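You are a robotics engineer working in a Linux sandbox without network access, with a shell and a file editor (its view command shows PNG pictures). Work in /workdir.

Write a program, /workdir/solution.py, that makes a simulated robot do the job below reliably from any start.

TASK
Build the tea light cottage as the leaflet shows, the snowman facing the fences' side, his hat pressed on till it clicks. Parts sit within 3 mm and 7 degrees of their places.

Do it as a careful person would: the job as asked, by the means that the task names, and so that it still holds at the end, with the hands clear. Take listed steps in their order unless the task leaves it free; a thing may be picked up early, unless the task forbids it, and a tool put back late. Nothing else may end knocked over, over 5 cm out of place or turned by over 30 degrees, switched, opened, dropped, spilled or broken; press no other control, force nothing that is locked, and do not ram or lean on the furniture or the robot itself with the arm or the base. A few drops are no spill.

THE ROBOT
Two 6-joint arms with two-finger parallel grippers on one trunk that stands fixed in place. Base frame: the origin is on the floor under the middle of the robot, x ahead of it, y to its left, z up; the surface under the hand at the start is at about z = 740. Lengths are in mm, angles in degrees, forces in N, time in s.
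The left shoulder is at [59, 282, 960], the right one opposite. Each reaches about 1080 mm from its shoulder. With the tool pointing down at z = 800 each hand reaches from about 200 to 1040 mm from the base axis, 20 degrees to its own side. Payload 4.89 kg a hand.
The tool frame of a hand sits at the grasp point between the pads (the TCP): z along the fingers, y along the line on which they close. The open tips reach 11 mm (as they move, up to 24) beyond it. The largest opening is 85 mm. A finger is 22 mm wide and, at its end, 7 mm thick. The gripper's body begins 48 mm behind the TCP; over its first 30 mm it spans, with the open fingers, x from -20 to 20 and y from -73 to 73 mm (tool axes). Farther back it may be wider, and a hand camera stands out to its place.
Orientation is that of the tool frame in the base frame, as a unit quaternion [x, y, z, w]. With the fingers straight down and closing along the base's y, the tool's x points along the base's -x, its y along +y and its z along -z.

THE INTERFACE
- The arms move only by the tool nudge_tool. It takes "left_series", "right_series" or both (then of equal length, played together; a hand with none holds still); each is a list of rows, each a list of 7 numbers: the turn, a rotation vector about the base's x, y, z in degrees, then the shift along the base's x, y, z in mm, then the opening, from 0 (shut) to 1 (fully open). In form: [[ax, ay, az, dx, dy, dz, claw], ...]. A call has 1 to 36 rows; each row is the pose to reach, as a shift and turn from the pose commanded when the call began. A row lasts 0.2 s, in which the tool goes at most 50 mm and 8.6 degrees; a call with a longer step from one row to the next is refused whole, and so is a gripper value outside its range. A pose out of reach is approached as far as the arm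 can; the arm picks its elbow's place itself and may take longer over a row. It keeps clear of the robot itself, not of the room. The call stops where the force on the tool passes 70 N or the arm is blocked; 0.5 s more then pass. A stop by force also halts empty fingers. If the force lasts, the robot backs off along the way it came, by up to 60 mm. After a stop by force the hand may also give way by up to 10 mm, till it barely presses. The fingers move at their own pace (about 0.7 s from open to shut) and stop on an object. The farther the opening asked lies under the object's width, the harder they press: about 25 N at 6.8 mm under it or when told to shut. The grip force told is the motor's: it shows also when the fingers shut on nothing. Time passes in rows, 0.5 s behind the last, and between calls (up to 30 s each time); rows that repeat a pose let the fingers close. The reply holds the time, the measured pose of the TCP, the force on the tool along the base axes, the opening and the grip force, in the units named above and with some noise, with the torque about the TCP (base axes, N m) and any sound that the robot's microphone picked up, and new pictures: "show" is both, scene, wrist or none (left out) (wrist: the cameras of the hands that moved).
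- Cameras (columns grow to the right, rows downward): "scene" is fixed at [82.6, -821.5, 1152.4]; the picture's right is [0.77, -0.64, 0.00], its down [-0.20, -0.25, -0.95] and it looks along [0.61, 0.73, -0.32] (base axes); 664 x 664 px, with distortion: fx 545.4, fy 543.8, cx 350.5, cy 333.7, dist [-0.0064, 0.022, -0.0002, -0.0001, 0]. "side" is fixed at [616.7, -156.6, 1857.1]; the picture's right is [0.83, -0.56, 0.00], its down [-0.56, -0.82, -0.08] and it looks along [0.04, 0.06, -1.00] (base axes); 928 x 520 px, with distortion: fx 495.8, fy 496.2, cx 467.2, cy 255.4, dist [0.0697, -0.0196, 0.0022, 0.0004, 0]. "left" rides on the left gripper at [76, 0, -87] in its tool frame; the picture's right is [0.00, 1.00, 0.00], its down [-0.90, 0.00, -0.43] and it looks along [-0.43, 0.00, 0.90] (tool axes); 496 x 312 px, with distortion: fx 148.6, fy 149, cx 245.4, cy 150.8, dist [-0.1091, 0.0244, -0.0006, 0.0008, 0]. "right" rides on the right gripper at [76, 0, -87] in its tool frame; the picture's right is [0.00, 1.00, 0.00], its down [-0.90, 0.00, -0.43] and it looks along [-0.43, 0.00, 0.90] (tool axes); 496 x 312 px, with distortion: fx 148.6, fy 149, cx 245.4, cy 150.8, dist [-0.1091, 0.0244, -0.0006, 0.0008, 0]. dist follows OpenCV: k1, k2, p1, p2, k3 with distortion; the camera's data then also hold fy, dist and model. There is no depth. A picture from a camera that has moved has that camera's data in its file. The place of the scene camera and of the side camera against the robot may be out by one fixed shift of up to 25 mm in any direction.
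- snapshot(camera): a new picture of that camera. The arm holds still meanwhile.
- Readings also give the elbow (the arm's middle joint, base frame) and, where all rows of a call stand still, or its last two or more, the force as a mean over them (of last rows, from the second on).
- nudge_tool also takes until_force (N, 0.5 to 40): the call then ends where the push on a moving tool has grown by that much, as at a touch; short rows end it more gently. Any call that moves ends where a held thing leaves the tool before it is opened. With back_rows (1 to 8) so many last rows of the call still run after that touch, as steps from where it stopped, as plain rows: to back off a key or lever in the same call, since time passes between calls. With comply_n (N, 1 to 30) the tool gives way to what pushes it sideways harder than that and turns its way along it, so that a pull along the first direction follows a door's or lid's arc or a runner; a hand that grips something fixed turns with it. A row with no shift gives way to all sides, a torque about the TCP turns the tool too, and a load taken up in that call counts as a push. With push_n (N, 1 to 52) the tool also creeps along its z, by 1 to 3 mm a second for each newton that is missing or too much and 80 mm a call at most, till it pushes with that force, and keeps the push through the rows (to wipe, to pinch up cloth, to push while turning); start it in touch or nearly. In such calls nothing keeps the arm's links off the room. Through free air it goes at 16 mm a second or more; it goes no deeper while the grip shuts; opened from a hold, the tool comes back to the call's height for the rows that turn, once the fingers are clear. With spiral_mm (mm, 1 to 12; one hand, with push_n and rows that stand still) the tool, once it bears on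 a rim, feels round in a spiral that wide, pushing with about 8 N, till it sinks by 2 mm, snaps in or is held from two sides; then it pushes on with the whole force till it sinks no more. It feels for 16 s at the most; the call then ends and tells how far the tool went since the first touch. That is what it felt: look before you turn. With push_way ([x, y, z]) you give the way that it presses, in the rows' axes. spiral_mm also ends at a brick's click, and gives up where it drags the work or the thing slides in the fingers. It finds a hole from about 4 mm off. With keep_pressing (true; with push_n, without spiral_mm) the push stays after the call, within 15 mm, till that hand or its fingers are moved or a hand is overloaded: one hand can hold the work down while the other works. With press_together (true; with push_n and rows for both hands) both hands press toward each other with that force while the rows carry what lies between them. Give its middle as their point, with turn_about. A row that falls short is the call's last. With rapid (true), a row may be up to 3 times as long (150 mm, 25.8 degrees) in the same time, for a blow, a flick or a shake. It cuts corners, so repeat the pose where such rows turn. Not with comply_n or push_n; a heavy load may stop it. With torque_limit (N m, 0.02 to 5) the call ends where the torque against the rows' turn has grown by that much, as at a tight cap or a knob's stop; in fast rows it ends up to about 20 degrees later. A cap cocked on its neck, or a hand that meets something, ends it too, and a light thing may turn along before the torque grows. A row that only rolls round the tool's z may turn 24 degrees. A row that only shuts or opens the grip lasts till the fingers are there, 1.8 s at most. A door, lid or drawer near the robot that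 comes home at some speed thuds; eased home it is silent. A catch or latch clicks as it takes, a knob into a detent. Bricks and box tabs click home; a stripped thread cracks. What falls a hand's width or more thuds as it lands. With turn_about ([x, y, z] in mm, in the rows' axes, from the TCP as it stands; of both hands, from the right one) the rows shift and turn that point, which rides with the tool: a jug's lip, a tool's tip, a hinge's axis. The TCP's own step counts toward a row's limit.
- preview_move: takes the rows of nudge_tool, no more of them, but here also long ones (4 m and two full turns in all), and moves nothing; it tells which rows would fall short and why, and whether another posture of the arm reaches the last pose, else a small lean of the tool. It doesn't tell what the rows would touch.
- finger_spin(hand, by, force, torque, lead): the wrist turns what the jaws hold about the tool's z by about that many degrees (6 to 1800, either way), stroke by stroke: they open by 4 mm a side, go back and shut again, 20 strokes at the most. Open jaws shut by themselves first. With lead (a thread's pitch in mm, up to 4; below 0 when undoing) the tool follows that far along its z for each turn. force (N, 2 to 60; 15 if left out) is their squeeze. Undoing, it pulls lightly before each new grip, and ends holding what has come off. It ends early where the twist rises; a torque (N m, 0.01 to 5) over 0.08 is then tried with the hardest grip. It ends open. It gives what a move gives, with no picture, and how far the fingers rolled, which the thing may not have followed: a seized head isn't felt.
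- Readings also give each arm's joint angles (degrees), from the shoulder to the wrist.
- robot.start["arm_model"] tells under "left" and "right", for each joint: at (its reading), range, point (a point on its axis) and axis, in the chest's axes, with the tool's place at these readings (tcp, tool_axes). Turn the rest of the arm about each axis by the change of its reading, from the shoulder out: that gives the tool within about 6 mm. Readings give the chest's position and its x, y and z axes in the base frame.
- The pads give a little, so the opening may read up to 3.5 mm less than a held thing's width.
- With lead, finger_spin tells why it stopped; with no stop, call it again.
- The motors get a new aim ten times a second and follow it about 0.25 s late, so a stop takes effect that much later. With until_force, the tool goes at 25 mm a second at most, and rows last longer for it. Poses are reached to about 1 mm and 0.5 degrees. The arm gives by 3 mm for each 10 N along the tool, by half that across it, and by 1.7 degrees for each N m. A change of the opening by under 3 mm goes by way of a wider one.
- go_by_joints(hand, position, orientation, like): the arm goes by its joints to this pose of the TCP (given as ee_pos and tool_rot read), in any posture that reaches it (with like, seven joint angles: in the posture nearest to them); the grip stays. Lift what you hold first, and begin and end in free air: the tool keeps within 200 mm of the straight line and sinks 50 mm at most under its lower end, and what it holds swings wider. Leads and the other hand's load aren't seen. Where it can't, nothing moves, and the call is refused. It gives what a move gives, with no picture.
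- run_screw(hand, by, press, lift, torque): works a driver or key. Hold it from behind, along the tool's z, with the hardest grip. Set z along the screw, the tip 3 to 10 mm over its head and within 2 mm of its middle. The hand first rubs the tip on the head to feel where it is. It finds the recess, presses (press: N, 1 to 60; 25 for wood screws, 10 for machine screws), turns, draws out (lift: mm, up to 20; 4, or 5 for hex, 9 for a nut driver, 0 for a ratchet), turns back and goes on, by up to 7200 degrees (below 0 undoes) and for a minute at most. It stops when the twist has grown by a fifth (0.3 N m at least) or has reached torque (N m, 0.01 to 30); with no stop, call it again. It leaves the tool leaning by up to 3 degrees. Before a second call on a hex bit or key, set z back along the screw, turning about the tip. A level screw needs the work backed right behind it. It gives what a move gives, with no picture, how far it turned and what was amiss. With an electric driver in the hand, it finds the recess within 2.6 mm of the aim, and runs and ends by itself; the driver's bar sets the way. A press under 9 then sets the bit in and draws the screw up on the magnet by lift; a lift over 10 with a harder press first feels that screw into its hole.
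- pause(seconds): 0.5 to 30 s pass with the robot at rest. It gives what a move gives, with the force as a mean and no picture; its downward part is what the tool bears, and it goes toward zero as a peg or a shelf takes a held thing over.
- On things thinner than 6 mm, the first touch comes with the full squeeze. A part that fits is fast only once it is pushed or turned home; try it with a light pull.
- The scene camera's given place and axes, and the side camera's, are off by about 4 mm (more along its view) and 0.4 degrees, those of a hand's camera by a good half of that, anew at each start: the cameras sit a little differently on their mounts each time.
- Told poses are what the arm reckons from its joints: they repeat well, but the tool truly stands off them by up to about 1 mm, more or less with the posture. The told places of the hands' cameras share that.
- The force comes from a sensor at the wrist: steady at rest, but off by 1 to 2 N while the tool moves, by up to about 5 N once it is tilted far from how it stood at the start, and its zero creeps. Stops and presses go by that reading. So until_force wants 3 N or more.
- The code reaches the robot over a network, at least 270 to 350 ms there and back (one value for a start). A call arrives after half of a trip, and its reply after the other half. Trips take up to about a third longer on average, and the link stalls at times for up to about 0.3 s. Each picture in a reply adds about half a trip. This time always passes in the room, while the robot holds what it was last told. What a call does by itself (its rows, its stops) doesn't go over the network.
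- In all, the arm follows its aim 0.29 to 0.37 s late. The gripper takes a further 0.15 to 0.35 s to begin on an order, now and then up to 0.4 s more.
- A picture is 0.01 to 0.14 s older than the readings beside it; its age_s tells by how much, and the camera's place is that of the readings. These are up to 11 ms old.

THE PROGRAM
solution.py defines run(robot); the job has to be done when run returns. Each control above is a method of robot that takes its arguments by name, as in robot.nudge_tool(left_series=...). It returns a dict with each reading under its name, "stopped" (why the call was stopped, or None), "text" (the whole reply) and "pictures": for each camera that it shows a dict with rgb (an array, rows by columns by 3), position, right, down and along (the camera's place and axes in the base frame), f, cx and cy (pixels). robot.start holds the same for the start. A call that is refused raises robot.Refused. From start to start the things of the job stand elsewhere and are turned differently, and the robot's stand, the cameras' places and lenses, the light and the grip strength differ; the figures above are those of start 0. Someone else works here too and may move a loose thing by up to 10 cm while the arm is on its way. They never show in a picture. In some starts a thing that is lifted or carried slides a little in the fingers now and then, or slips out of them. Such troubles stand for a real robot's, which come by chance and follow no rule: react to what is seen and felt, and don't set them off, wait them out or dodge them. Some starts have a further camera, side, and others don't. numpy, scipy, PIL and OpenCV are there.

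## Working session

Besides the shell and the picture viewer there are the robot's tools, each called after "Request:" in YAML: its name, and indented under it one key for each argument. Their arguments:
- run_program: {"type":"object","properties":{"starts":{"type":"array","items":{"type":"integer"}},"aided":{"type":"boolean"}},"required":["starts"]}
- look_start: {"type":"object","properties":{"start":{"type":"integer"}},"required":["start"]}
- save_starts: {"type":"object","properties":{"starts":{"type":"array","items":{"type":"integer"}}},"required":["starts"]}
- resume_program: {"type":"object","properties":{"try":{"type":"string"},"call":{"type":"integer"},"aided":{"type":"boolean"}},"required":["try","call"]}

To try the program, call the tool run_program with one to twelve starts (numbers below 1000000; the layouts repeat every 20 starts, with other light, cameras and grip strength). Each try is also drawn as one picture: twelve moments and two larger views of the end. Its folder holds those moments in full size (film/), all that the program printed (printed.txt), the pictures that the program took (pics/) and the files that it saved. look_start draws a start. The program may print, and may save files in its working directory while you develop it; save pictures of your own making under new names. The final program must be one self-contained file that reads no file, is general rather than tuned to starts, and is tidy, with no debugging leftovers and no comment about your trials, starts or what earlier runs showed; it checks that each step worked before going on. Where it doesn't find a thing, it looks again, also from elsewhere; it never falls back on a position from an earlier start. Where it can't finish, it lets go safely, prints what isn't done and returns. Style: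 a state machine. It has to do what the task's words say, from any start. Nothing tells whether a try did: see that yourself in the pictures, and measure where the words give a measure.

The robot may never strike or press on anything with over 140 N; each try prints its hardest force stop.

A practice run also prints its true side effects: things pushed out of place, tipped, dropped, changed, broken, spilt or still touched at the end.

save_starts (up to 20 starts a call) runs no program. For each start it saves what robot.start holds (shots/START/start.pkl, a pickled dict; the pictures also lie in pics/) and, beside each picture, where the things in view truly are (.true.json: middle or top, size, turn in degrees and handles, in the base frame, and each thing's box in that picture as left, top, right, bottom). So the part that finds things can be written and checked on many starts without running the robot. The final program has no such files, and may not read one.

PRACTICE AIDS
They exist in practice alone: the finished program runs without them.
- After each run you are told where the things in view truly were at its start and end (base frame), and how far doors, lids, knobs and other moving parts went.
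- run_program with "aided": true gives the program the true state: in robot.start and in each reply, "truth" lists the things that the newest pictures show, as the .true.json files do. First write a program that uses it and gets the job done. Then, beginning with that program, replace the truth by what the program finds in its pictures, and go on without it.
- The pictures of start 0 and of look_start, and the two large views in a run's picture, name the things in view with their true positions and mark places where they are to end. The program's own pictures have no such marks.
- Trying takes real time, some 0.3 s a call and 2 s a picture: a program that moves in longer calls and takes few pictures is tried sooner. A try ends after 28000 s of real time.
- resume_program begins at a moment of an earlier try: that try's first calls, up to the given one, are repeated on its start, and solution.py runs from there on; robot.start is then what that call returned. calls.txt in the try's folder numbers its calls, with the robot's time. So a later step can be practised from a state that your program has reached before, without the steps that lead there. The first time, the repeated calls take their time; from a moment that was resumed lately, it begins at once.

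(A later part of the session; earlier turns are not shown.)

```bash
cd /workdir; cat src/b_models.py src/d_search.py
```

```text
# ------------------------------------------------------------------------------------ models

# Colours as a camera shows a level face, with the table's own colour as the unit.
COLOURS = {
    'table': (1.0, 1.0, 1.0), 'snow': (1.07, 1.09, 1.13), 'white': (1.13, 1.11, 1.08),
    'cream': (1.17, 1.13, 1.05), 'wood': (0.7, 0.57, 0.42), 'peg': (1.05, 0.9, 0.71),
    'brown': (0.6, 0.47, 0.38), 'hole': (0.24, 0.2, 0.15), 'red': (0.78, 0.23, 0.23),
    'green': (0.35, 0.5, 0.36), 'black': (0.26, 0.26, 0.26), 'brass': (0.92, 0.77, 0.42),
    'flame': (1.32, 1.05, 0.6), 'carrot': (0.85, 0.5, 0.31), 'plaid': (0.78, 0.73, 0.72),
    'paper': (1.2, 1.17, 1.12), 'grey': (0.85, 0.85, 0.85), 'pink': (0.96, 0.72, 0.7),
    'hand': (0.24, 0.24, 0.24), 'snowball': (0.99, 0.97, 0.94), 'scarf': (0.54, 0.17, 0.17)}
COLOUR_NAMES = list(COLOURS)
ALBEDO = np.array(list(COLOURS.values()))
RELIEF = np.array([0.17 if name == 'snowball' else 0.37 for name in COLOURS])  # how much darker a side is
RARITY = np.array([{'hole': 12, 'brass': 4, 'flame': 4, 'carrot': 8, 'scarf': 4, 'peg': 2, 'paper': 1e-6}.get(name, 1)
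                   for name in COLOURS])
PLAIN = ~np.isin(COLOUR_NAMES, ('plaid', 'paper', 'grey', 'pink', 'hand'))

TABLE_Z, TABLE_WIDTH = 740.0, 1235.0
PLINTH, TRAY = 20.0, 16.0  # their thickness
SOCKET = 10.0  # how deep a peg or tab sits in them
SOCKETS = {'post': (5.5, 5.5), 'snowman': (5.5, 5.5), 'fir': (8.5, 4.5), 'fence': (15.5, 3.5),
           'side wall': (34.5, 3.5), 'door gable': (39.5, 3.5), 'window gable': (39.5, 3.5)}


def spot(x, y, z=-SOCKET, degrees=0):
    return shift(x, y, z) @ turn(Z, degrees)


# The leaflet's steps in their order: each part and its place on the plinth, whose front is -y.
STEPS = [('tea light', spot(0, 22, 0)),
         ('post', spot(-45, -18)), ('post', spot(45, -18, degrees=90)),
         ('post', spot(45, 62, degrees=180)), ('post', spot(-45, 62, degrees=270)),
         ('window gable', spot(0, 62, 0)), ('door gable', spot(0, -18, 0)),
         ('side wall', spot(-45, 22, 0, 90)), ('side wall', spot(45, 22, 0, 90)),
         ('snowman', spot(95, -18)), ('hat', spot(95, -18, 44)),
         ('roof', spot(0, 22, 122)), ('chimney', spot(0, 22, 138.5)),
         ('fir', spot(-100, 45)), ('fir', spot(100, 45)),
         ('fence', spot(-88, -70)), ('fence', spot(88, -70))]
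SLOTS = {
    'small tray': [('post', spot(x, -80)) for x in (-93, -31, 31, 93)] + [
        ('side wall', spot(-60, 10)), ('side wall', spot(60, 10)),
        ('window gable', spot(-60, 85)), ('door gable', spot(60, 85))],
    'large tray': [('snowman', spot(-115, 100))] + [
        (name, spot(x, 85, degrees=90))
        for name, x in (('fence', -60), ('fence', -5), ('fir', 55), ('fir', 115))]}


def plinth_pieces():
    arc = [(125.7 + 9 * np.cos(a), 76.7 + 9 * np.sin(a)) for a in np.linspace(0, np.pi / 2, 5)]
    slab = [(sx * x, sy * y, z) for x, y in arc for sx, sy, z in box(1, 1, (-PLINTH, 0))]
    holes = [apply(place, box(*SOCKETS[name], (SOCKET - 1, SOCKET + 0.05)))
             for name, place in STEPS if place[2, 3] < 0]
    ring = apply(STEPS[0][1], lathe([(20, 0), (23, 0), (20, 5), (23, 5)], 16)).reshape(4, 16, 3)
    return ([(np.array(slab), 'wood', 'snow')] + [(hole, 'hole') for hole in holes]
            + [(ring[:, [k - 1, k]].reshape(-1, 3), 'brass') for k in range(16)])


def tray_pieces(half_length, half_width, slots):
    return [(box(half_length, half_width, (-TRAY, 0)), 'wood')] + [
        (apply(slot, box(*SOCKETS[name], (SOCKET - 1, SOCKET + 0.05))), 'hole') for name, slot in slots]


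def leaflet_pieces():
    """The leaflet leans back along +x on its stand; its boldest pictures help to find it."""
    pictures = [((-174, -66), (18, 87), 'grey'), ((-148, -90), (36, 86), 'plaid'),
                ((30, 55), (40, 67), 'red'), ((13, 39), (51, 84), 'plaid'),
                ((58, 68), (58, 76), 'green'), ((1, 13), (43, 62), 'green'),
                ((65, 84), (38, 49), 'brown'), ((16, 35), (26, 37), 'brown'),
                ((168, 200), (128, 168), 'pink'), ((88, 120), (113, 168), 'pink'),
                ((-94, -70), (218, 249), 'red'), ((-176, -149), (214, 245), 'pink'),
                ((-87, -72), (136, 149), 'red'), ((74, 88), (138, 152), 'black'),
                ((44, 59), (172, 187), 'black'), ((-78, 196), (282, 301), 'grey')]
    return [(plate([(3.5, 6), (153.5, 266), (220, 0), (8, 0)], 210), 'paper')] + [
        (apply(turn(Y, 30), box((-0.3 - 0.01 * k, 1), y, z)), colour)
        for k, (y, z, colour) in enumerate(pictures)]


def post_pieces():
    body = (10, 86)
    return [(box(5, 5, (0, 10)), 'peg'), (box((-10, 5.3), (-10, 5.3), body), 'white'),
            (box((5, 10), (-10, -3.4), body), 'white'), (box((-10, -3.4), (5, 10), body), 'white'),
            (box((3.4, 10), (3.4, 10), body), 'white')]


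def panel(half_width, height, opening, sill, lintel):
    """A board with an opening in its middle."""
    return [box((-half_width, -opening), 3, (0, height)), box((opening, half_width), 3, (0, height)),
            box(opening, 3, (0, sill)), box(opening, 3, (lintel, height))]


def mullions(opening, sill, lintel):
    return [box(1.2, 3, (sill, lintel)), box(opening, 3, 1.2) + (0, 0, (sill + lintel) / 2)]


def wall_pieces():
    return [(piece, 'red') for piece in panel(34, 78, 14, 23, 57) + mullions(14, 23, 57)]


def gable_pieces(door):
    peak = plate(mirrored([(39, 89)]) + [(0, 122)], 3)
    pieces = panel(39, 89, 13, 10, 55) if door else panel(39, 89, 15, 39, 73) + mullions(15, 39, 73)
    return [(piece, 'red') for piece in pieces + [peak]]


def fence_pieces():
    picket = plate(mirrored([(5, 11), (5, 39)]) + [(0, 45)], 3)
    pieces = [box(15, 3, (0, 11)), box(33, 3, (11, 18)), box(33, 3, (28, 34))]
    return [(piece, 'brown') for piece in pieces + [picket + (14 * k, 0, 0) for k in range(-2, 3)]]


def fir_pieces():
    tiers = [[(8, 0), (8, 10)], [(11, 10), (11, 19.5)], [(26, 19.5), (15.2, 46.5)],
             [(20.8, 46.5), (9.7, 71)], [(13.7, 71), (0.1, 101)]]
    return [(plate(mirrored(tier), 4), 'green') for tier in tiers]


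def snowman_pieces():
    """The snowman faces along -y."""
    coal = lathe([(0.8, -1.3), (1.5, 0), (0.8, 1.3)], 6)
    nose = apply(turn(X, 90), lathe([(2.3, 10.5), (0.4, 17.5)], 8)) + (0, 0, 46)
    spots = [(-4, -10.9, 49.5), (4, -10.9, 49.5), (0, -16, 26), (0, -16, 19)]
    return [(box(5, 5, (0, 10)), 'peg'), (lathe([(3, 53), (3, 60), (2, 61)], 10), 'peg'),
            (lathe([(11, 10), (16, 15), (16, 31), (9.5, 38.5)]), 'snowball'),
            (lathe([(9.5, 38.5), (11.5, 41.5), (11.5, 50.5), (7.8, 54)]), 'snowball'),
            (lathe([(12, 37.2), (12, 40.1)]), 'scarf'), (nose, 'carrot'),
            *((coal + place, 'black') for place in spots)]


def roof_pieces():
    """The ridge runs along y; the origin lies where the two undersides meet."""
    slabs = [plate([(0, 0), (side * 68.5, -57.5), (side * 71.7, -53.7), (side * 3.2, 3.8)], 62)
             for side in (-1, 1)]
    return [(slab, 'white', 'plaid') for slab in slabs] + [
        (box(7, 62, (1, 16.5)), 'white'), (box(4, 4, (16, 29)), 'peg'),
        (plate([(0, 0), (-19, -16), (19, -16)], 35), 'wood')]


def chimney_pieces():
    return [(box(10, 10, (0, 24)), 'red'), (box(12, 12, (24, 29)), 'white'),
            (box(4.4, 4.4, (-0.05, 29.05)), 'hole')]


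def light_pieces():
    return [(lathe([(19, 0), (19, 15.5)], 24), 'cream'),
            (lathe([(2.6, 15), (4.3, 23), (3.1, 27), (0.5, 34)], 8), 'flame')]


def hat_pieces():
    return [(lathe([(14, 0), (14, 2.3)]), 'black'), (lathe([(9, 2), (9, 19)]), 'black')]


OPEN, PAD = 85, 22  # the gripper's largest opening, and the width of its pads


def fingertip(opening):
    """How far the fingertips reach beyond the TCP."""
    return np.sqrt(57.15 ** 2 - (opening / 2 - 4.9) ** 2) - 32.5


@functools.lru_cache(maxsize=None)
def hand_shape(opening):
    """The gripper with its camera and the wrist's end, in the tool frame."""
    inner, tip = opening / 2, fingertip(opening)
    closure = np.radians(46) * (1 - opening / OPEN)
    knuckle = (inner + 25.5, tip - 50.5)
    crank = (30.6 + 31.7 * np.cos(closure - 0.12), -83.5 + 31.7 * np.sin(closure - 0.12))

    def link(half_width, radius, *joints):
        rim = lathe([(radius, -half_width), (radius, half_width)], 8)[:, [2, 0, 1]]
        return np.vstack([rim + (0, *joint) for joint in joints])

    finger = [box(PAD / 2, (inner, inner + 6.6), (tip - 37.5, tip)),
              np.vstack([box(7.5, (inner + 6, inner + 13), (tip - 42, tip - 12)),
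                         box(7.5, (inner + 6, inner + 8.5), (tip - 12, tip - 4))]),
              link(13.5, 6.5, (inner + 7.5, tip - 44), knuckle), link(15, 7, knuckle, crank),
              link(19.5, 6.5, (inner + 7.5, tip - 44), (13.2, -77.5)), link(12, 8, crank, (30.6, -83.5))]
    body = [np.vstack([box(18, 21, (-52, -51)), box(31, 43, (-100, -82)), box(37.5, 38, (-140, -110))]),
            lathe([(40, -200), (40, -130)], 10), box((-54, -28), 18, (-135, -77))]
    camera = [box((66, 102), 22, (-122, -79)), box((30, 80), 10, (-150, -110))]
    pieces = finger + [piece * (1, -1, 1) for piece in finger] + body + camera
    return Shape([(piece, 'hand') for piece in pieces])


@dataclass
class Pinch:
    """Where pads can hold a part: the point between them, their directions about z, the width."""
    point: tuple
    headings: tuple
    width: float
    depths: tuple  # how far the fingertips may reach beyond the point, the best first
    cost: float = 0.0
    edgewise: bool = False  # by a board's edges: the depths are those of the pads' leading corners
    cant: float = 0.0  # how far the directions are turned about y


@dataclass(eq=False)
class Kind:
    """A sort of thing: its shape, how it can stand and how it can be held."""
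    name: str
    shape: Shape
    symmetry: int = 1  # how many turns about z leave it the same
    lookalikes: int = 1  # how many turns about z leave it nearly the same
    reversible: bool = False  # upside down it is nearly the same, which shows only when it lies
    swivel: float = 180  # how far it may be turned from facing the robot
    slotted: bool = False  # comes in a tray's slot
    entry: float = 0.0  # how far above its place it meets what guides it there
    pinches: tuple = ()
    foot: tuple = (5, 5)  # half the length and width of what has to go in
    play: float = 0.8  # how far that may be off to each side
    doubt: float = 0.4  # by how many degrees its measured heading is typically off
    faced: bool = False  # its heading shows only from the front, which is -y
    falls: tuple = ((90, 0, 0),)  # about the turns after which it comes to rest when it falls over


FLAT, EDGE, SQUARE, ROUND = (0,), (90,), (0, 90), tuple(range(0, 180, 15))


def edge_pinch(height, width, thickness=6):
    return Pinch((0, 0, height), EDGE, width, tuple(thickness / 2 - air for air in (0.7, 1.3, 2.2)), 3, True)


GABLE_PINCHES = (Pinch((0, 0, 104), FLAT, 6, (14, 8)), edge_pinch(78, 78))
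KINDS = {kind.name: kind for kind in (
    Kind('plinth', Shape(plinth_pieces()), lookalikes=2),
    Kind('large tray', Shape(tray_pieces(140, 135, SLOTS['large tray'])), lookalikes=4),
    Kind('small tray', Shape(tray_pieces(125, 125, SLOTS['small tray'])), lookalikes=4),
    Kind('leaflet', Shape(leaflet_pieces()), swivel=4),
    Kind('tea light', Shape(light_pieces()), 24, entry=5, play=1.0, foot=(0, 0),
         falls=((90, 0, 0), (135, 0, 0)),
         pinches=(Pinch((0, 0, 11), ROUND, 38, (3, 0, -3)),)),
    Kind('post', Shape(post_pieces()), lookalikes=4, slotted=True, entry=SOCKET,
         pinches=(Pinch((0, 0, 72), SQUARE, 20, (12, 6, 0)), Pinch((0, 0, 45), SQUARE, 20, (6, 0), 2))),
    Kind('window gable', Shape(gable_pieces(door=False)), 2, slotted=True, entry=76, foot=(39, 3),
         pinches=GABLE_PINCHES),
    Kind('door gable', Shape(gable_pieces(door=True)), 2, slotted=True, entry=76, foot=(39, 3),
         pinches=GABLE_PINCHES),
    Kind('side wall', Shape(wall_pieces()), 2, reversible=True, slotted=True, entry=76, foot=(34, 3),
         pinches=(Pinch((0, 0, 68), FLAT, 6, (22, 10, 5)), edge_pinch(64, 68))),
    Kind('snowman', Shape(snowman_pieces()), lookalikes=18, entry=SOCKET, doubt=3, faced=True,
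         falls=((0, 90, 0), (0, 101, 0)),
         pinches=(Pinch((0, 0, 24), ROUND[3:-2], 32, (7, 3)), Pinch((0, 0, 47), ROUND[4:-3], 23, (5, 2), 1),
                  Pinch((0, 0, 24), ROUND[:3] + ROUND[-2:], 34, (7, 3), 3))),
    Kind('hat', Shape(hat_pieces()), 24, entry=7, foot=(0, 0), falls=((107, 0, 0), (180, 0, 0)),
         pinches=(Pinch((0, 0, 12), ROUND, 18, (7, 3, -1)), Pinch((0, 0, 16), ROUND, 18, (6, 2), 1),
                  Pinch((0, 0, 1), ROUND, 28, (7, 3), 4))),
    Kind('roof', Shape(roof_pieces()), 2, entry=16, foot=(19, 35), play=1.4,
         falls=((90, 0, 0), (0, 129, 0)),
         pinches=(*(Pinch((0, y, 9), EDGE, 14, (6, 3, 0), abs(y) / 20) for y in (0, -25, 25)),
                  *(Pinch((side * 55, y, -43), EDGE, 5, (12, 6), 3, cant=-50 * side)
                    for side in (-1, 1) for y in (-25, 25)))),
    Kind('chimney', Shape(chimney_pieces()), 4, entry=12.5, foot=(4, 4),
         falls=((85, 0, 0), (180, 0, 0)),
         pinches=(Pinch((0, 0, 22), SQUARE, 24, (10, 5, 0)), Pinch((0, 0, 9), SQUARE, 20, (6, 2), 1.5))),
    Kind('fir', Shape(fir_pieces()), 2, slotted=True, entry=SOCKET, foot=(8, 4),
         pinches=(Pinch((0, 0, 72), FLAT, 8, (12, 5)), edge_pinch(48, 41, 8))),
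    Kind('fence', Shape(fence_pieces()), 2, slotted=True, entry=SOCKET, foot=(15, 3),
         pinches=(*(Pinch((x, 0, 33), FLAT, 6, (12, 6), abs(x) / 28) for x in (0, -14, 14)),
                  edge_pinch(32, 66))))}
TABLE = Shape([(box(1500, 1500, (-30, 0)), 'table')])

# ------------------------------------------------------------------------------------ search

def hue(colours):
    return np.diff(colours, axis=-1) / (colours.sum(-1, keepdims=True) + 0.2)


def table_white(views):
    """The table's colour in a camera; where it is overexposed, the dark hand tells the level."""
    colours = np.vstack([view.rgb[:150:3, 100:-100:3].reshape(-1, 3) for view in views]).astype(float)
    bright = colours.mean(1) > 0.7 * np.percentile(colours.mean(1), 80)
    white = np.median(colours[bright & (np.ptp(colours, axis=1) < 0.22 * colours.max(1))], axis=0)
    hand = np.median([view.rgb[-25:, 230:270] for view in views])
    return np.maximum(white, 5 * hand) if white.max() > 250 else white


def table_area(views):
    """The two opposite corners of the light table top, as far as the views show it."""
    x, y = np.mgrid[200:1150:10, -900:900:10]
    points = np.dstack([x, y, np.full(x.shape, TABLE_Z)])
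    votes = np.zeros(x.shape)
    for view in views:
        pixels = view.project(points)
        colours = sample(view.image, pixels)
        plain = (norm(hue(colours), axis=2) < 0.02) & (colours.mean(2) > 0.7)
        votes += np.where(plain, 1, -1) * (view.holds(pixels) & (pixels[..., 1] < view.size[1] / 2))
    _, labels = cv2.connectedComponents(cv2.erode((votes > 0).astype('u1'), np.ones((3, 3))))
    sizes = np.bincount(labels.ravel()) * (np.arange(labels.max() + 1) > 0)
    top = points[(sizes > 0.2 * sizes.max())[labels], :2]
    near, right = top.min(0) - 15
    return np.array([(near, right), (top[:, 0].max() + 10, right + TABLE_WIDTH)])


def within(area, points):
    return ((points[..., :2] > area[0]) & (points[..., :2] < area[1])).all(-1)


class Evidence:
    """For each pixel of a view, how well each colour explains what the known things don't."""

    def __init__(self, view, scene, area):
        self.view, self.maps = view, {}
        self.rays = pixel_rays(view.lens, *view.size).reshape(-1, 3) @ view.pose[:3, :3].T
        self.nearness, self.expected = np.zeros(len(self.rays)), np.zeros(self.rays.shape, 'f4')
        ranges = (TABLE_Z - view.eye[2]) / np.minimum(self.rays[:, 2], -1e-3)
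        self.on_table = within(area, view.eye + self.rays * ranges[:, None])
        self.plain = np.zeros(len(self.rays), bool)
        self.hues, self.brightness = hue(view.image), view.image.mean(2)
        self.usable = self.explained = None
        self.add([view.hand, *scene])

    def grid(self, values):
        return values.reshape(*self.view.size[::-1], *values.shape[1:]).astype('f4')

    def add(self, bodies):
        nearness, _, classes, colours = trace(bodies, self.view.eye, self.rays)
        covered = nearness > self.nearness
        if covered.any():
            self.nearness[covered], self.expected[covered] = nearness[covered], colours[covered]
            self.plain[covered] = PLAIN[classes[covered]]
            self.maps, self.explained = {}, None

    def explain(self):
        expected = self.view.exposed(cv2.GaussianBlur(self.grid(self.expected), (0, 0), 1.0))
        hues, brightness = hue(expected).astype('f4'), expected.mean(2).astype('f4')
        ratio = (self.brightness + 0.1) / (brightness + 0.1)
        shade = cv2.medianBlur((100 * ratio.clip(0.6, 1.2)).astype('u1'), 41) / np.float32(100)
        hue_slack, slack = (cv2.morphologyEx(values, cv2.MORPH_GRADIENT, np.ones((3, 3)))
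                            for values in (hues, np.log(brightness + 0.1)))
        error = (((self.hues - hues) / (0.011 + 0.7 * hue_slack + 0.1 * np.abs(hues))) ** 2).sum(2)
        error += (np.log(ratio / shade) / (0.08 + 0.7 * slack)) ** 2
        self.explained = np.exp(-error / 2)
        self.usable = cv2.erode(self.grid(self.plain & self.on_table), np.ones((5, 5)))

    def of(self, colour):
        if self.explained is None:
            self.explain()
        if colour not in self.maps:
            albedo = ALBEDO[colour]
            shade = (self.brightness / albedo.mean()).clip(0.4, 1.3)
            nearest = self.view.exposed(shade[..., None] * albedo).astype('f4')
            slack = 0.008 + 0.3 * norm(hue(albedo)) + 0.004 / (self.brightness[..., None] + 0.05)
            error = (((self.hues - hue(nearest)) / slack) ** 2).sum(2)
            error += ((self.brightness - nearest.mean(2)) / 0.08) ** 2
            like, explained = np.exp(-error / 2).astype('f4'), self.explained
            self.maps[colour] = self.usable * ((1 - explained) * (1.2 * like - 0.2)
                                               + explained * (0.85 * like - 1))
        return self.maps[colour]

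    def support(self, shape, poses, count):
        """The evidence for each pose, summed over so many points of the shape's skin."""
        points, faces, areas = (values[:count] for values in shape.skin)
        totals = np.zeros(len(poses))
        local = (inv(self.view.pose) @ poses).astype('f4')
        middles = local[:, :3, :3] @ shape.middle + local[:, :3, 3]
        seen = np.flatnonzero(self.view.holds(self.view.project_local(*middles.T), -shape.radius / 2))
        if len(seen):
            axes, origins = local[seen, :3, :3], local[seen, :3, 3:]
            spots = axes @ points.T.astype('f4') + origins
            facing = -(spots * (axes @ shape.normals[faces].T.astype('f4'))).sum(1)
            ranges = np.sqrt((spots ** 2).sum(1))
            pixels = self.view.project_local(*spots.transpose(1, 0, 2))
            column, row = (pixels.clip(0, self.view.size - 1) + 0.5).astype('i4').transpose(2, 0, 1)
            index = row * self.view.size[0] + column
            weights = np.maximum(facing, 0) / ranges ** 3 * self.view.holds(pixels)
            weights *= self.nearness[index] * (ranges - 4) < 1
            for colour in np.unique(shape.colours[faces]):
                own = shape.colours[faces] == colour
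                totals[seen] += (self.of(colour).ravel()[index[:, own]] * weights[:, own]) @ areas[own]
        return totals * self.view.lens[0] ** 2 * len(shape.skin[0]) / len(points)


@functools.lru_cache(maxsize=None)
def resting_poses(name):
    """The ways a part can rest on a level surface at z = 0, upright first."""
    corners = KINDS[name].shape.corners
    planes, poses = ConvexHull(corners).equations, [shift(z=-corners[:, 2].min())]
    for fall in KINDS[name].falls:
        plane = planes[np.argmin(planes[:, :3] @ turn(fall)[2, :3])]
        poses.append(shift(z=-plane[3]) @ least_turn(plane[:3], -Z))
    return np.array(poses)


class Search:
    """Finds things in a set of views, given what is known of the scene."""

    def __init__(self, views, scene, area):
        self.views, self.scene, self.area = views, list(scene), area
        self.evidence = [Evidence(view, scene, area) for view in views]
        self.random = np.random.default_rng(len(scene))

    def add(self, body):
        self.scene.append(body)
        for evidence in self.evidence:
            evidence.add([body])

    def support(self, shape, poses, count):
        total = sum(evidence.support(shape, poses, count) for evidence in self.evidence)
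        return np.where(within(self.area, poses[:, :3, 3]), total, -1e9)

    def proposals(self, kind, rests, count):
        """Poses that put a point of the skin behind a pixel that speaks for its colour."""
        points, faces, _ = kind.shape.skin
        colours, batches = kind.shape.colours[faces], []
        for colour in np.unique(colours):
            own = points[colours == colour]
            odds = np.array([cv2.blur(evidence.of(colour), (3, 3))[::2, ::2]
                             for evidence in self.evidence]).clip(0).astype(float) ** 2 + 1e-9
            size = int(count * (len(own) / len(points) + 1 / len(set(colours))) / 2)
            which, row, column = np.unravel_index(
                self.random.choice(odds.size, size, p=odds.ravel() / odds.sum()), odds.shape)
            poses = rests[self.random.integers(len(rests), size=size)]
            swivels = np.outer(self.random.uniform(-kind.swivel, kind.swivel, size), Z)
            poses[:, :3, :3] = Rotation.from_rotvec(swivels, degrees=True).as_matrix() @ poses[:, :3, :3]
            spots = (poses[:, :3, :3] @ self.random.choice(own, size)[..., None])[..., 0] + poses[:, :3, 3]
            for k, view in enumerate(self.views):
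                rays = view.rays(2.0 * np.c_[column, row][which == k])
                ranges = (spots[which == k, 2] - view.eye[2]) / np.minimum(rays[:, 2], -1e-3)
                poses[which == k, :3, 3] += view.eye + rays * ranges[:, None] - spots[which == k]
            batches.append(poses)
        return np.concatenate(batches)

    def climb(self, kind, poses, tilting):
        """Improves each pose by random steps that grow shorter."""
        shape, reach = kind.shape, 3 + kind.shape.radius / 8
        spread = np.array([reach, reach, 3 * tilting, 10 * tilting, 10 * tilting, kind.swivel / 13])
        for scale in (1, 0.8, 0.6, 0.45, 0.3, 0.2, 0.12):
            steps = self.random.normal(size=(len(poses), 20, 6)) * spread * scale
            steps[:, 0] = 0
            trials = np.repeat(poses, 20, axis=0)
            middles = trials[:, :3, :3] @ shape.middle + trials[:, :3, 3] + steps.reshape(-1, 6)[:, :3]
            trials[:, :3, :3] = (Rotation.from_rotvec(steps.reshape(-1, 6)[:, 3:], degrees=True).as_matrix()
                                 @ trials[:, :3, :3])
            trials[:, :3, 3] = middles - trials[:, :3, :3] @ shape.middle
            scores = self.support(shape, trials, 300).reshape(-1, 20)
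            poses = trials[np.arange(len(poses)) * 20 + scores.argmax(1)]
        return poses, scores.max(1)

    def possible(self, shape, poses):
        """Those of the poses in which the shape neither floats nor is sunk into a known thing."""
        points = np.r_[[shape.middle], shape.skin[0][:40]] @ poses[:, :3, :3].transpose(0, 2, 1)
        points[:, 0, 2] = (poses[:, 2, :3] @ shape.corners.T).min(1) - 5
        points += poses[:, None, :3, 3]
        inside = np.zeros(points.shape[:2], bool)
        for body in self.scene:
            near = norm(points - body.middle, axis=2) < body.shape.radius
            inside[near] |= body.shape.distance(apply(inv(body.pose), points[near])) < -2
        faults = inside[:, 1:].mean(1) + ~inside[:, 0]
        return poses[faults <= max(0.15, faults.min())]

    def best(self, kind, rests, tilting):
        """The merit of that body of this kind which explains the views best."""
        shape = kind.shape
        poses = self.proposals(kind, rests, 6000)
        poses = self.possible(shape, poses[np.argsort(-self.support(shape, poses, 60))[:1500]])[:600]
        poses = distinct(shape, poses, self.support(shape, poses, 300), 24, 2)
        poses, scores = self.climb(kind, poses, False)
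        count = 14 if shape.radius < 70 else 6
        trials = [(placed, False) for placed in distinct(shape, poses, scores, count, 2)]
        if tilting:
            poses, scores = self.climb(kind, distinct(shape, poses, scores, 8, 3), True)
            trials += [(placed, True) for placed in distinct(shape, poses, scores, 4, 2)]
        slid, shifts = [], grid(18, 1.5) if shape.radius < 70 else grid(90, 3)
        for placed, free in trials:
            body = Body(kind.name, shape, placed)
            slid.append((merit(body, best_views(body, self.views, 3), self.scene, shifts), free))
        results = []
        for found, free in sorted(slid, key=lambda trial: -trial[0].share)[:4]:
            body, views = found.body, best_views(found.body, self.views, 4)
            fit([body], views, self.scene, (4, 4, 4 * free, 8 * free, 8 * free, 8), reaches=(4, 3, 2))
            results.append((merit(body, views, self.scene).share - 0.03 * free, body))
        body = max(results, key=lambda result: result[0])[1]
        views = best_views(body, self.views, 4)
        body.pose = likeliest_turn(body, views, self.scene)
        return merit(body, views, self.scene)


def distinct(shape, poses, scores, count, per_place):
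    """The best poses, but only a few of them from any one place."""
    middles = poses[:, :3, :3] @ shape.middle + poses[:, :3, 3]
    chosen, near = [], max(20, shape.radius / 7)
    for k in np.argsort(-scores):
        if len(chosen) < count and (norm(middles[chosen] - middles[k], axis=1) < near).sum() < per_place:
            chosen.append(k)
    return poses[chosen]


def best_views(body, views, count):
    """The views that show the most of a body."""
    points = apply(body.pose, body.shape.skin[0][:60])

    def shown(view):
        rays = points - view.eye
        free = trace([view.hand], view.eye, unit(rays))[0] * norm(rays, axis=1) < 1
        return (free & view.holds(view.project(points))).mean() / norm(body.middle - view.eye)

    return sorted(views, key=shown, reverse=True)[:count]


def likeliest_turn(body, views, scene):
    """The body's pose, turned to that one of its nearly equal aspects which the views show."""
    scene, kind = [other for other in scene if other is not body], KINDS[body.name]
    trials = [body.at(body.pose @ roll) for roll in turns(kind.lookalikes)]
    if kind.reversible and lean(body.pose) > 60:
        trials.append(body.at(body.pose @ about(body.shape.middle, turn(Y, 180))))
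    if len(trials) > 1:
        trials.sort(key=lambda trial: -merit(trial, views, scene).gain)
    return trials[0].pose
```

```bash
cd /workdir; cat src/f_plan.py src/e_arm.py
```

```text
# ---------------------------------------------------------------------------------- planning

HOVER, POISE = 35.0, 6.0  # heights over its entry at which a held part is looked at
APPROACH, RELEASE = 12.0, 8.0  # how much wider than a part the fingers come and go
BACK_OFF = 45.0


@dataclass(eq=False)
class Place:
    """Where a part is to go: its pose on a carrier, and the height at which it enters there."""
    carrier: Body
    offset: np.ndarray
    entry: float
    final: bool = False
    aside: np.ndarray = field(default_factory=lambda: np.zeros(3))  # the side it comes from

    @property
    def pose(self):
        return self.carrier.pose @ self.offset

    def above(self, height):
        """The part's pose at a height over its entry."""
        aside = self.carrier.pose[:3, :3] @ self.aside * (height > POISE)
        return pose(aside + (self.entry + height) * Z) @ self.pose


@dataclass(eq=False)
class Move:
    """How a part gets to a place: the arm, the tool's pose on the part and the width held."""
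    part: Body
    place: Place
    arm: Arm
    grip: np.ndarray
    width: float
    cost: float


class Guesses:
    """By how much a place may lie off its measure (x, y, heading), given where the part didn't go in."""

    def __init__(self, kind):
        self.kind = kind
        self.offsets = np.random.default_rng(0).standard_t(3, (800, 3)) * (0.5, 0.5, kind.doubt)
        self.weights = np.ones(len(self.offsets))
        self.best, self.misses, self.led = np.zeros(3), 0, False

    def fitting(self, offset):
        errors = np.abs(self.offsets - offset)
        return (errors[:, :2] + np.radians(errors[:, 2:]) * self.kind.foot[::-1] < self.kind.play).all(1)

    def note(self, offset, entered):
        """Where the part began to go in, it is tried once more; any other offset is ruled out."""
        self.misses += 1
        self.led = entered and not self.led
        if self.led:
            self.best = offset
        else:
            self.weights[self.fitting(offset)] *= 0.1
            self.best = max(self.offsets, key=lambda other: self.weights @ self.fitting(other))


def tool_at(pinch, axes, depth):
    """The pose in which a tool with these axes takes a pinch."""
    if not pinch.edgewise:
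        return pose(pinch.point) @ axes @ shift(z=depth - fingertip(pinch.width))
    through = np.sign(axes[1, 2].round(3)) * Y
    corner = PAD / 2 * np.sign((through @ axes[:3, 0]).round(3))
    return pose(pinch.point + depth * through) @ axes @ shift(-corner, 0, -fingertip(pinch.width))


@functools.lru_cache(maxsize=None)
def grips(name):
    """All tool poses on a part, with the width and the cost of each."""
    options = [(tool_at(pinch, turn(Y, pinch.cant) @ turn(Z, direction + flip) @ DOWN @ turn(Y, pitch), depth),
                pinch.width, pinch.cost + 0.5 * rank)
               for pinch in KINDS[name].pinches
               for direction, flip, pitch, (rank, depth) in itertools.product(
                   pinch.headings, (0, 180), range(-180, 180, 15), enumerate(pinch.depths))]
    frames, widths, costs = (np.array(values) for values in zip(*options))
    if KINDS[name].faced:
        costs += 3 * ((frames @ (*CAMERA_AT, 1))[:, 1] > -30)
    return frames, widths, costs


def slant(tools):
    return np.degrees(np.arccos(np.clip(-tools[..., 2, 2], -1, 1)))


def disparity(first, second):
    """How unlike two orientations are, from 0 to 4."""
    return 3 - (first[..., :3, :3] * second[..., :3, :3]).sum((-1, -2))


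@functools.lru_cache(maxsize=None)
def fits_round(name, index):
    """Whether the hand, in this grip, touches the part with nothing but its pads."""
    frames, widths, _ = grips(name)
    part = Body(name, KINDS[name].shape, pose())
    return all(gap(hand_at(frames[index], widths[index] + spare), [part], 1.0) >= 1 for spare in (APPROACH, 3.5))


class Planner:
    """Chooses the arm and the grip that bring a part to a place; it shuns the moves that failed."""

    def __init__(self, part, obstacles, arms, failed):
        self.part, self.arms, self.failed = part, arms, failed
        self.obstacles = [body for body in obstacles if body is not part]
        self.stations = {}

    def station_cost(self, arm, tool, width, spare, lift):
        """The cost of taking or leaving the part with the tool there; infinite if it can't be done."""
        path = [tool @ shift(z=-BACK_OFF * k / 2) for k in range(3)] + [lift @ tool]
        if slant(tool) > 5:
            path += [shift(z=BACK_OFF * k / 2) @ tool for k in (1, 2)]
        postures, obstacles = [arm.posture(step) for step in path], self.obstacles + [arm.parked_partner]
        room = arm.room(tool, width, obstacles, 6.0) if all(postures) else 0
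        for step in path:
            room = arm.room(step, min(width + spare, OPEN), obstacles, room) if room >= 1 else room
        if room < 1:
            return np.inf
        stretch = max(posture.stretch for posture in postures)
        roll = max(abs(posture.roll) for posture in postures)
        return 0.3 * (6 - room) + max(stretch - 760, 0) / 60 + max(roll - 135, 0) / 40

    def station(self, arm, tool, width, spare, lift):
        key = (arm.side, spare, (tool.round(1) + 0.0).tobytes())
        if key not in self.stations:
            self.stations[key] = self.station_cost(arm, tool, width, spare, lift)
        return self.stations[key]

    def rough_costs(self, start, place, arm):
        """The costs, obstacles aside, for each of the part's equal aspects and each grip."""
        frames, _, costs = grips(self.part.name)
        takes, leaves = start @ frames, (place.pose @ turns(KINDS[self.part.name].symmetry))[:, None] @ frames
        costs = costs + sum(np.where(slant(tools) < 62, (slant(tools) / 30) ** 1.5, np.inf)
                            + disparity(tools, before) / 20 for tools, before in ((takes, arm.aim), (leaves, takes)))
        costs += sum(norm(end[:3, 3] - arm.shoulder) for end in (start, place.pose)) / 1000
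        for move in self.failed:
            costs += (move.arm is arm) * (0.4 + 0.8 * (disparity(frames, move.grip) < 0.2))
        return costs

    def move(self, start, place, arms, budget=14.0):
        """The cheapest way from a pose to a place in one grip, or None."""
        name, best = self.part.name, None
        if KINDS[name].faced and place.entry and lean(start) > 45:
            return None  # gripped lying, a round part rolls too far for its square peg to be aimed
        (frames, widths, _), aspects = grips(name), turns(KINDS[name].symmetry)
        rough = np.array([self.rough_costs(start, place, arm) for arm in arms])
        lifts = shift(z=BACK_OFF), place.above(HOVER) @ inv(place.pose)
        for a, t, g in zip(*np.unravel_index(np.argsort(rough, axis=None), rough.shape)):
            cost = rough[a, t, g]
            if cost >= budget:
                break
            cost += self.station(arms[a], start @ frames[g], widths[g], APPROACH, lifts[0])
            if cost < budget and fits_round(name, g):
                cost += self.station(arms[a], place.pose @ aspects[t] @ frames[g], widths[g], RELEASE, lifts[1])
                if cost < budget:
                    turned, budget = replace(place, offset=place.offset @ aspects[t]), cost
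                    best = Move(self.part, turned, arms[a], frames[g], widths[g], cost)
        return best

    def detour(self, place, stopovers, arms):
        """The best first move of a way to the place with the fewest stopovers, or None."""
        @functools.lru_cache(maxsize=None)
        def leads_there(stopover, hops):
            onward = (other for other in stopovers if leads_there(other, hops - 1)) if hops else [place]
            return any(self.move(stopover.pose, other, self.arms) for other in onward)

        firsts = [(self.move(self.part.pose, stopover, arms), stopover) for stopover in stopovers]
        firsts = sorted((pair for pair in firsts if pair[0]), key=lambda pair: pair[0].cost - pair[1].entry)
        return next((move for hops in range(3) for move, stopover in firsts
                     if leads_there(stopover, hops)), None)


# -------------------------------------------------------------------------------------- arms

DOWN = turn(Y, 180)
CAMERA_AT = (76, 0, -87)
PARKING = np.array([340, 380, 1080])  # of the left hand; the right one's is opposite
ARM_ROOM = Shape([(box(115, 115, (-50, 400)), 'hand')])


class Trouble(Exception):
    """A move could not be planned, or it did not go as planned."""


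class OutOfReach(Trouble):
    """The arm fell short of a pose."""


def tool_pose(state):
    """The pose for a position, a tilt about x and y, and a turn about the vertical."""
    return pose(state[:3]) @ turn((*state[3:5], 0)) @ turn(Z, state[5]) @ DOWN


def tool_state(tool):
    tilt = unit(np.cross(-Z, tool[:3, 2])) * lean(tool @ DOWN)
    return np.r_[tool[:3, 3], tilt[:2], heading(turn(-tilt) @ tool @ DOWN)]


def leg(start, end, step=30.0):
    """The poses on the way from one tool state to another."""
    count = max(norm((end - start)[:3]) / step, (norm((end - start)[3:5]) + abs(end - start)[5]) / 7.5)
    return [tool_pose(state) for state in np.linspace(start, end, int(count + 0.99) + 1)[1:]]


def hand_at(tool, opening):
    return Body('hand', hand_shape(int(np.clip(round(opening), 0, OPEN))), tool)


def keep_out(position):
    """The room that an arm at rest there wants for itself."""
    return Body('arm', ARM_ROOM, pose(position))


@dataclass
class Posture:
    stretch: float  # from the shoulder to the wrist's first joint
    roll: float  # the angle of the last joint
    joints: np.ndarray  # the middles of the wrist's three joints, and a point of the forearm


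class Arm:
    """One arm: what it has been told, what it reads, what it holds and how it gets somewhere."""

    def __init__(self, robot, side):
        self.robot, self.side = robot, side
        self.shoulder = np.add(robot.start['chest position'], robot.start['arm_model'][side]['point'][0])
        self.parking = pose(PARKING * (1, np.sign(self.shoulder[1]), 1)) @ DOWN
        self.parked_partner = keep_out(self.parking[:3, 3] * (1, -1, 1))
        self.load = self.grip = self.first_grip = self.held_width = None
        self.clicked = False
        self.read(robot.start)
        self.aim, self.opening = self.tool, min(self.width, OPEN)
        picture = robot.start['pictures'][side]
        axes = Rotation.from_matrix(np.transpose([picture[name] for name in ('right', 'down', 'along')]))
        self.camera = Camera(inv(self.tool) @ pose(picture['position'], axes.as_matrix()))

    def read(self, reply):
        self.reply = reply
        self.tool = pose(reply[f'{self.side}_ee_pos'],
                         Rotation.from_quat(reply[f'{self.side}_tool_rot']).as_matrix())
        self.width, self.force = reply[f'{self.side}_width'], reply[f'{self.side}_contact_force']
        self.clicked |= bool(re.search('heard.*(snap|click)', reply['text']))
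        if self.load:
            self.load.pose = self.tool @ inv(self.grip)

    def hold(self, body):
        self.load, self.held_width, self.clicked = body, self.width, False
        self.grip = self.first_grip = inv(body.pose) @ self.tool

    @property
    def slide(self):
        """How far the load has moved between the pads."""
        return norm((inv(self.grip) - inv(self.first_grip))[:3, 3])

    @property
    def slipped(self):
        """Whether the pads have lost the place at which they held the load."""
        return self.load is not None and self.width < min(0.8 * self.held_width, self.held_width - 3)

    def posture(self, tool, slack=0.0):
        """How the arm stands with the tool there; None if that is near or beyond its limits."""
        wrist = tool[:3, 3] - 242 * tool[:3, 2]
        (x, y, _), offset = wrist - self.shoulder, -134 * np.sign(self.shoulder[1])
        if np.hypot(x, y) < 260 - slack:
            return None
        swing = np.arctan2(y, x) - np.arcsin(offset / np.hypot(x, y))
        left = np.array([-np.sin(swing), np.cos(swing), 0])
        link = np.cross(tool[:3, 2], left)
        if norm(link) < 0.45 - slack / 100:
            return None
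        link = unit(link)
        roll = np.degrees(np.arctan2(link @ tool[:3, 1], -link @ tool[:3, 0]))
        first = wrist - 100 * link - offset * left
        stretch = norm(first - self.shoulder)
        joints = np.array([wrist, wrist - 100 * link, first, first + 0.3 * (self.shoulder - first)])
        chest = joints[:3].clip(np.abs(self.shoulder) * (1, -1, 1), np.abs(self.shoulder))
        cramped = norm(joints[:3] - chest, axis=1).min() < 175 - 2 * slack
        if cramped or stretch > 800 + slack or abs(roll) > 163 + slack:
            return None
        return Posture(stretch, roll, joints)

    def room(self, tool, opening, obstacles, enough=15.0):
        """The free space round the hand and the wrist at a pose; below zero if out of reach."""
        posture = self.posture(tool, 10)
        if posture is None:
            return -100.0
        for body in obstacles:
            if norm(posture.joints - body.middle, axis=1).min() < body.shape.radius + 80:
                enough = min(enough, body.shape.distance(apply(inv(body.pose), posture.joints)).min() - 58)
        return gap(hand_at(tool, opening), obstacles, enough)

    def clear(self, poses, obstacles, margin, sag=0):
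        """Whether the hand and its load keep the margin at all these poses."""
        opening = self.width if self.load else self.opening
        return all(self.room(tool, opening, obstacles, margin) >= margin
                   and (not self.load or gap(self.load.at(shift(z=-sag) @ tool @ inv(self.grip)),
                                             obstacles, margin) >= margin)
                   for tool in poses)

    def drawn_in(self, point, inset):
        """The point, moved level toward the shoulder, but not too near it."""
        way = (self.shoulder - point) * (1, 1, 0)
        return point + np.clip(norm(way) - 330, 0, inset) * unit(way)

    def route(self, goal, obstacles):
        """The lowest free way to the goal (up, across and down), or None."""
        obstacles = [body for body in obstacles if body is not self.load]
        start, end = tool_state(self.aim), tool_state(goal)
        spin = (end[5] - start[5] + 180) % 360 - 180
        detours = sorted(itertools.product((0, 25, 50, 80, 120, 170), (0, 70, 150)), key=sum)
        for (margin, narrows), (rise, inset), way in itertools.product(
                ((14, 3), (6, 0)), detours, (spin, spin - np.copysign(360, spin))):
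            end[5] = start[5] + way
            up, over = (np.r_[self.drawn_in(state[:3], inset)[:2], max(start[2], end[2]) + rise, state[3:]]
                        for state in (start, end))
            legs = leg(start, up), leg(up, over), leg(over, end)
            postures = [self.posture(tool, 10) for tool in itertools.chain(*legs)]
            if (all(postures) and all(abs(a.roll - b.roll) < 90 for a, b in zip(postures, postures[1:]))
                    and self.clear(legs[0][-1:] + leg(up, over, 20), obstacles, margin, margin)
                    and self.clear(legs[0] + legs[2], obstacles, narrows)):
                return sum(legs, [])
        return None

    def send(self, poses, opening=None, look=False, **options):
        """One call along the poses; an opening is taken up at the end. Returns why it stopped."""
        openings = [self.opening] * len(poses)
        if opening is not None:
            self.opening = min(opening, OPEN)
        extra = (opening is not None) + 2 * look + (not poses)
        poses, openings = poses + ([self.aim] + poses)[-1:] * extra, openings + [self.opening] * extra
        rows = [[*rotation_vector(tool @ inv(self.aim)), *(tool - self.aim)[:3, 3], width / OPEN]
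                for tool, width in zip(poses, openings)]
        if look:
            options['show'] = 'wrist'
        options[f'{self.side}_series'] = np.array(rows).tolist()
        held = not self.slipped
        try:
            self.read(self.robot.nudge_tool(**options))
        except self.robot.Refused as refusal:
            raise Trouble(f'a move was refused ({refusal})') from refusal
        stopped, way = self.reply['stopped'], unit((poses[-1] - self.aim)[:3, 3])
        self.aim = poses[-1]
        if 'out of reach' in self.reply['text'] and norm((self.tool - self.aim)[:3, 3]) > 3:
            self.aim = self.tool
            raise OutOfReach(f'the {self.side} arm falls short')
        if stopped and 'until_force' in options:
            self.aim = pose(way * (way @ (self.tool - self.aim)[:3, 3])) @ self.aim
        if stopped and ('until_force' not in options or norm((self.tool - self.aim)[:3, 3]) > 2):
            self.aim = self.tool
        if held and self.slipped:
            raise Trouble(f'the {self.load.name} has slipped')
        return stopped

    def follow(self, poses, opening=None, look=False):
        """Goes along the poses through free air; with look, it returns the view from the end."""
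        while True:
            now, poses = poses[:20], poses[20:]
            stopped = self.send(now) if poses else self.send(now, opening, look)
            if stopped:
                raise Trouble(stopped)
            if now:  # the joints stick at random round the commanded pose, so the readings are averaged
                self.aim = pose((self.tool - self.aim)[:3, 3] / 4) @ self.aim
            if not poses:
                return self.view() if look else None

    def travel(self, goal, obstacles, look=False):
        poses = self.route(goal, obstacles)
        if poses is None:
            raise Trouble(f'the {self.side} arm finds no free way')
        return self.follow(poses, look=look)

    def line(self, goal, step=30.0):
        start, end = tool_state(self.aim), tool_state(goal)
        end[5] = start[5] + (end[5] - start[5] + 180) % 360 - 180
        return leg(start, end, step)

    def view(self):
        return View(self.reply['pictures'][self.side], self.camera, hand_at(self.tool, self.width))

    def vantage(self, tool, obstacles):
        """The pose, or one a little above or nearer, at which the open hand is well clear."""
        dodges = sorted(itertools.product((0, 25, 50, 90), (0, 35, 80)), key=sum)
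        for margin, (rise, inset) in itertools.product((10, 4), dodges):
            trial = pose(self.drawn_in(tool[:3, 3], inset) + rise * Z, tool[:3, :3])
            if self.posture(trial) and self.room(trial, OPEN, obstacles, margin) >= margin:
                return trial
        return None
```

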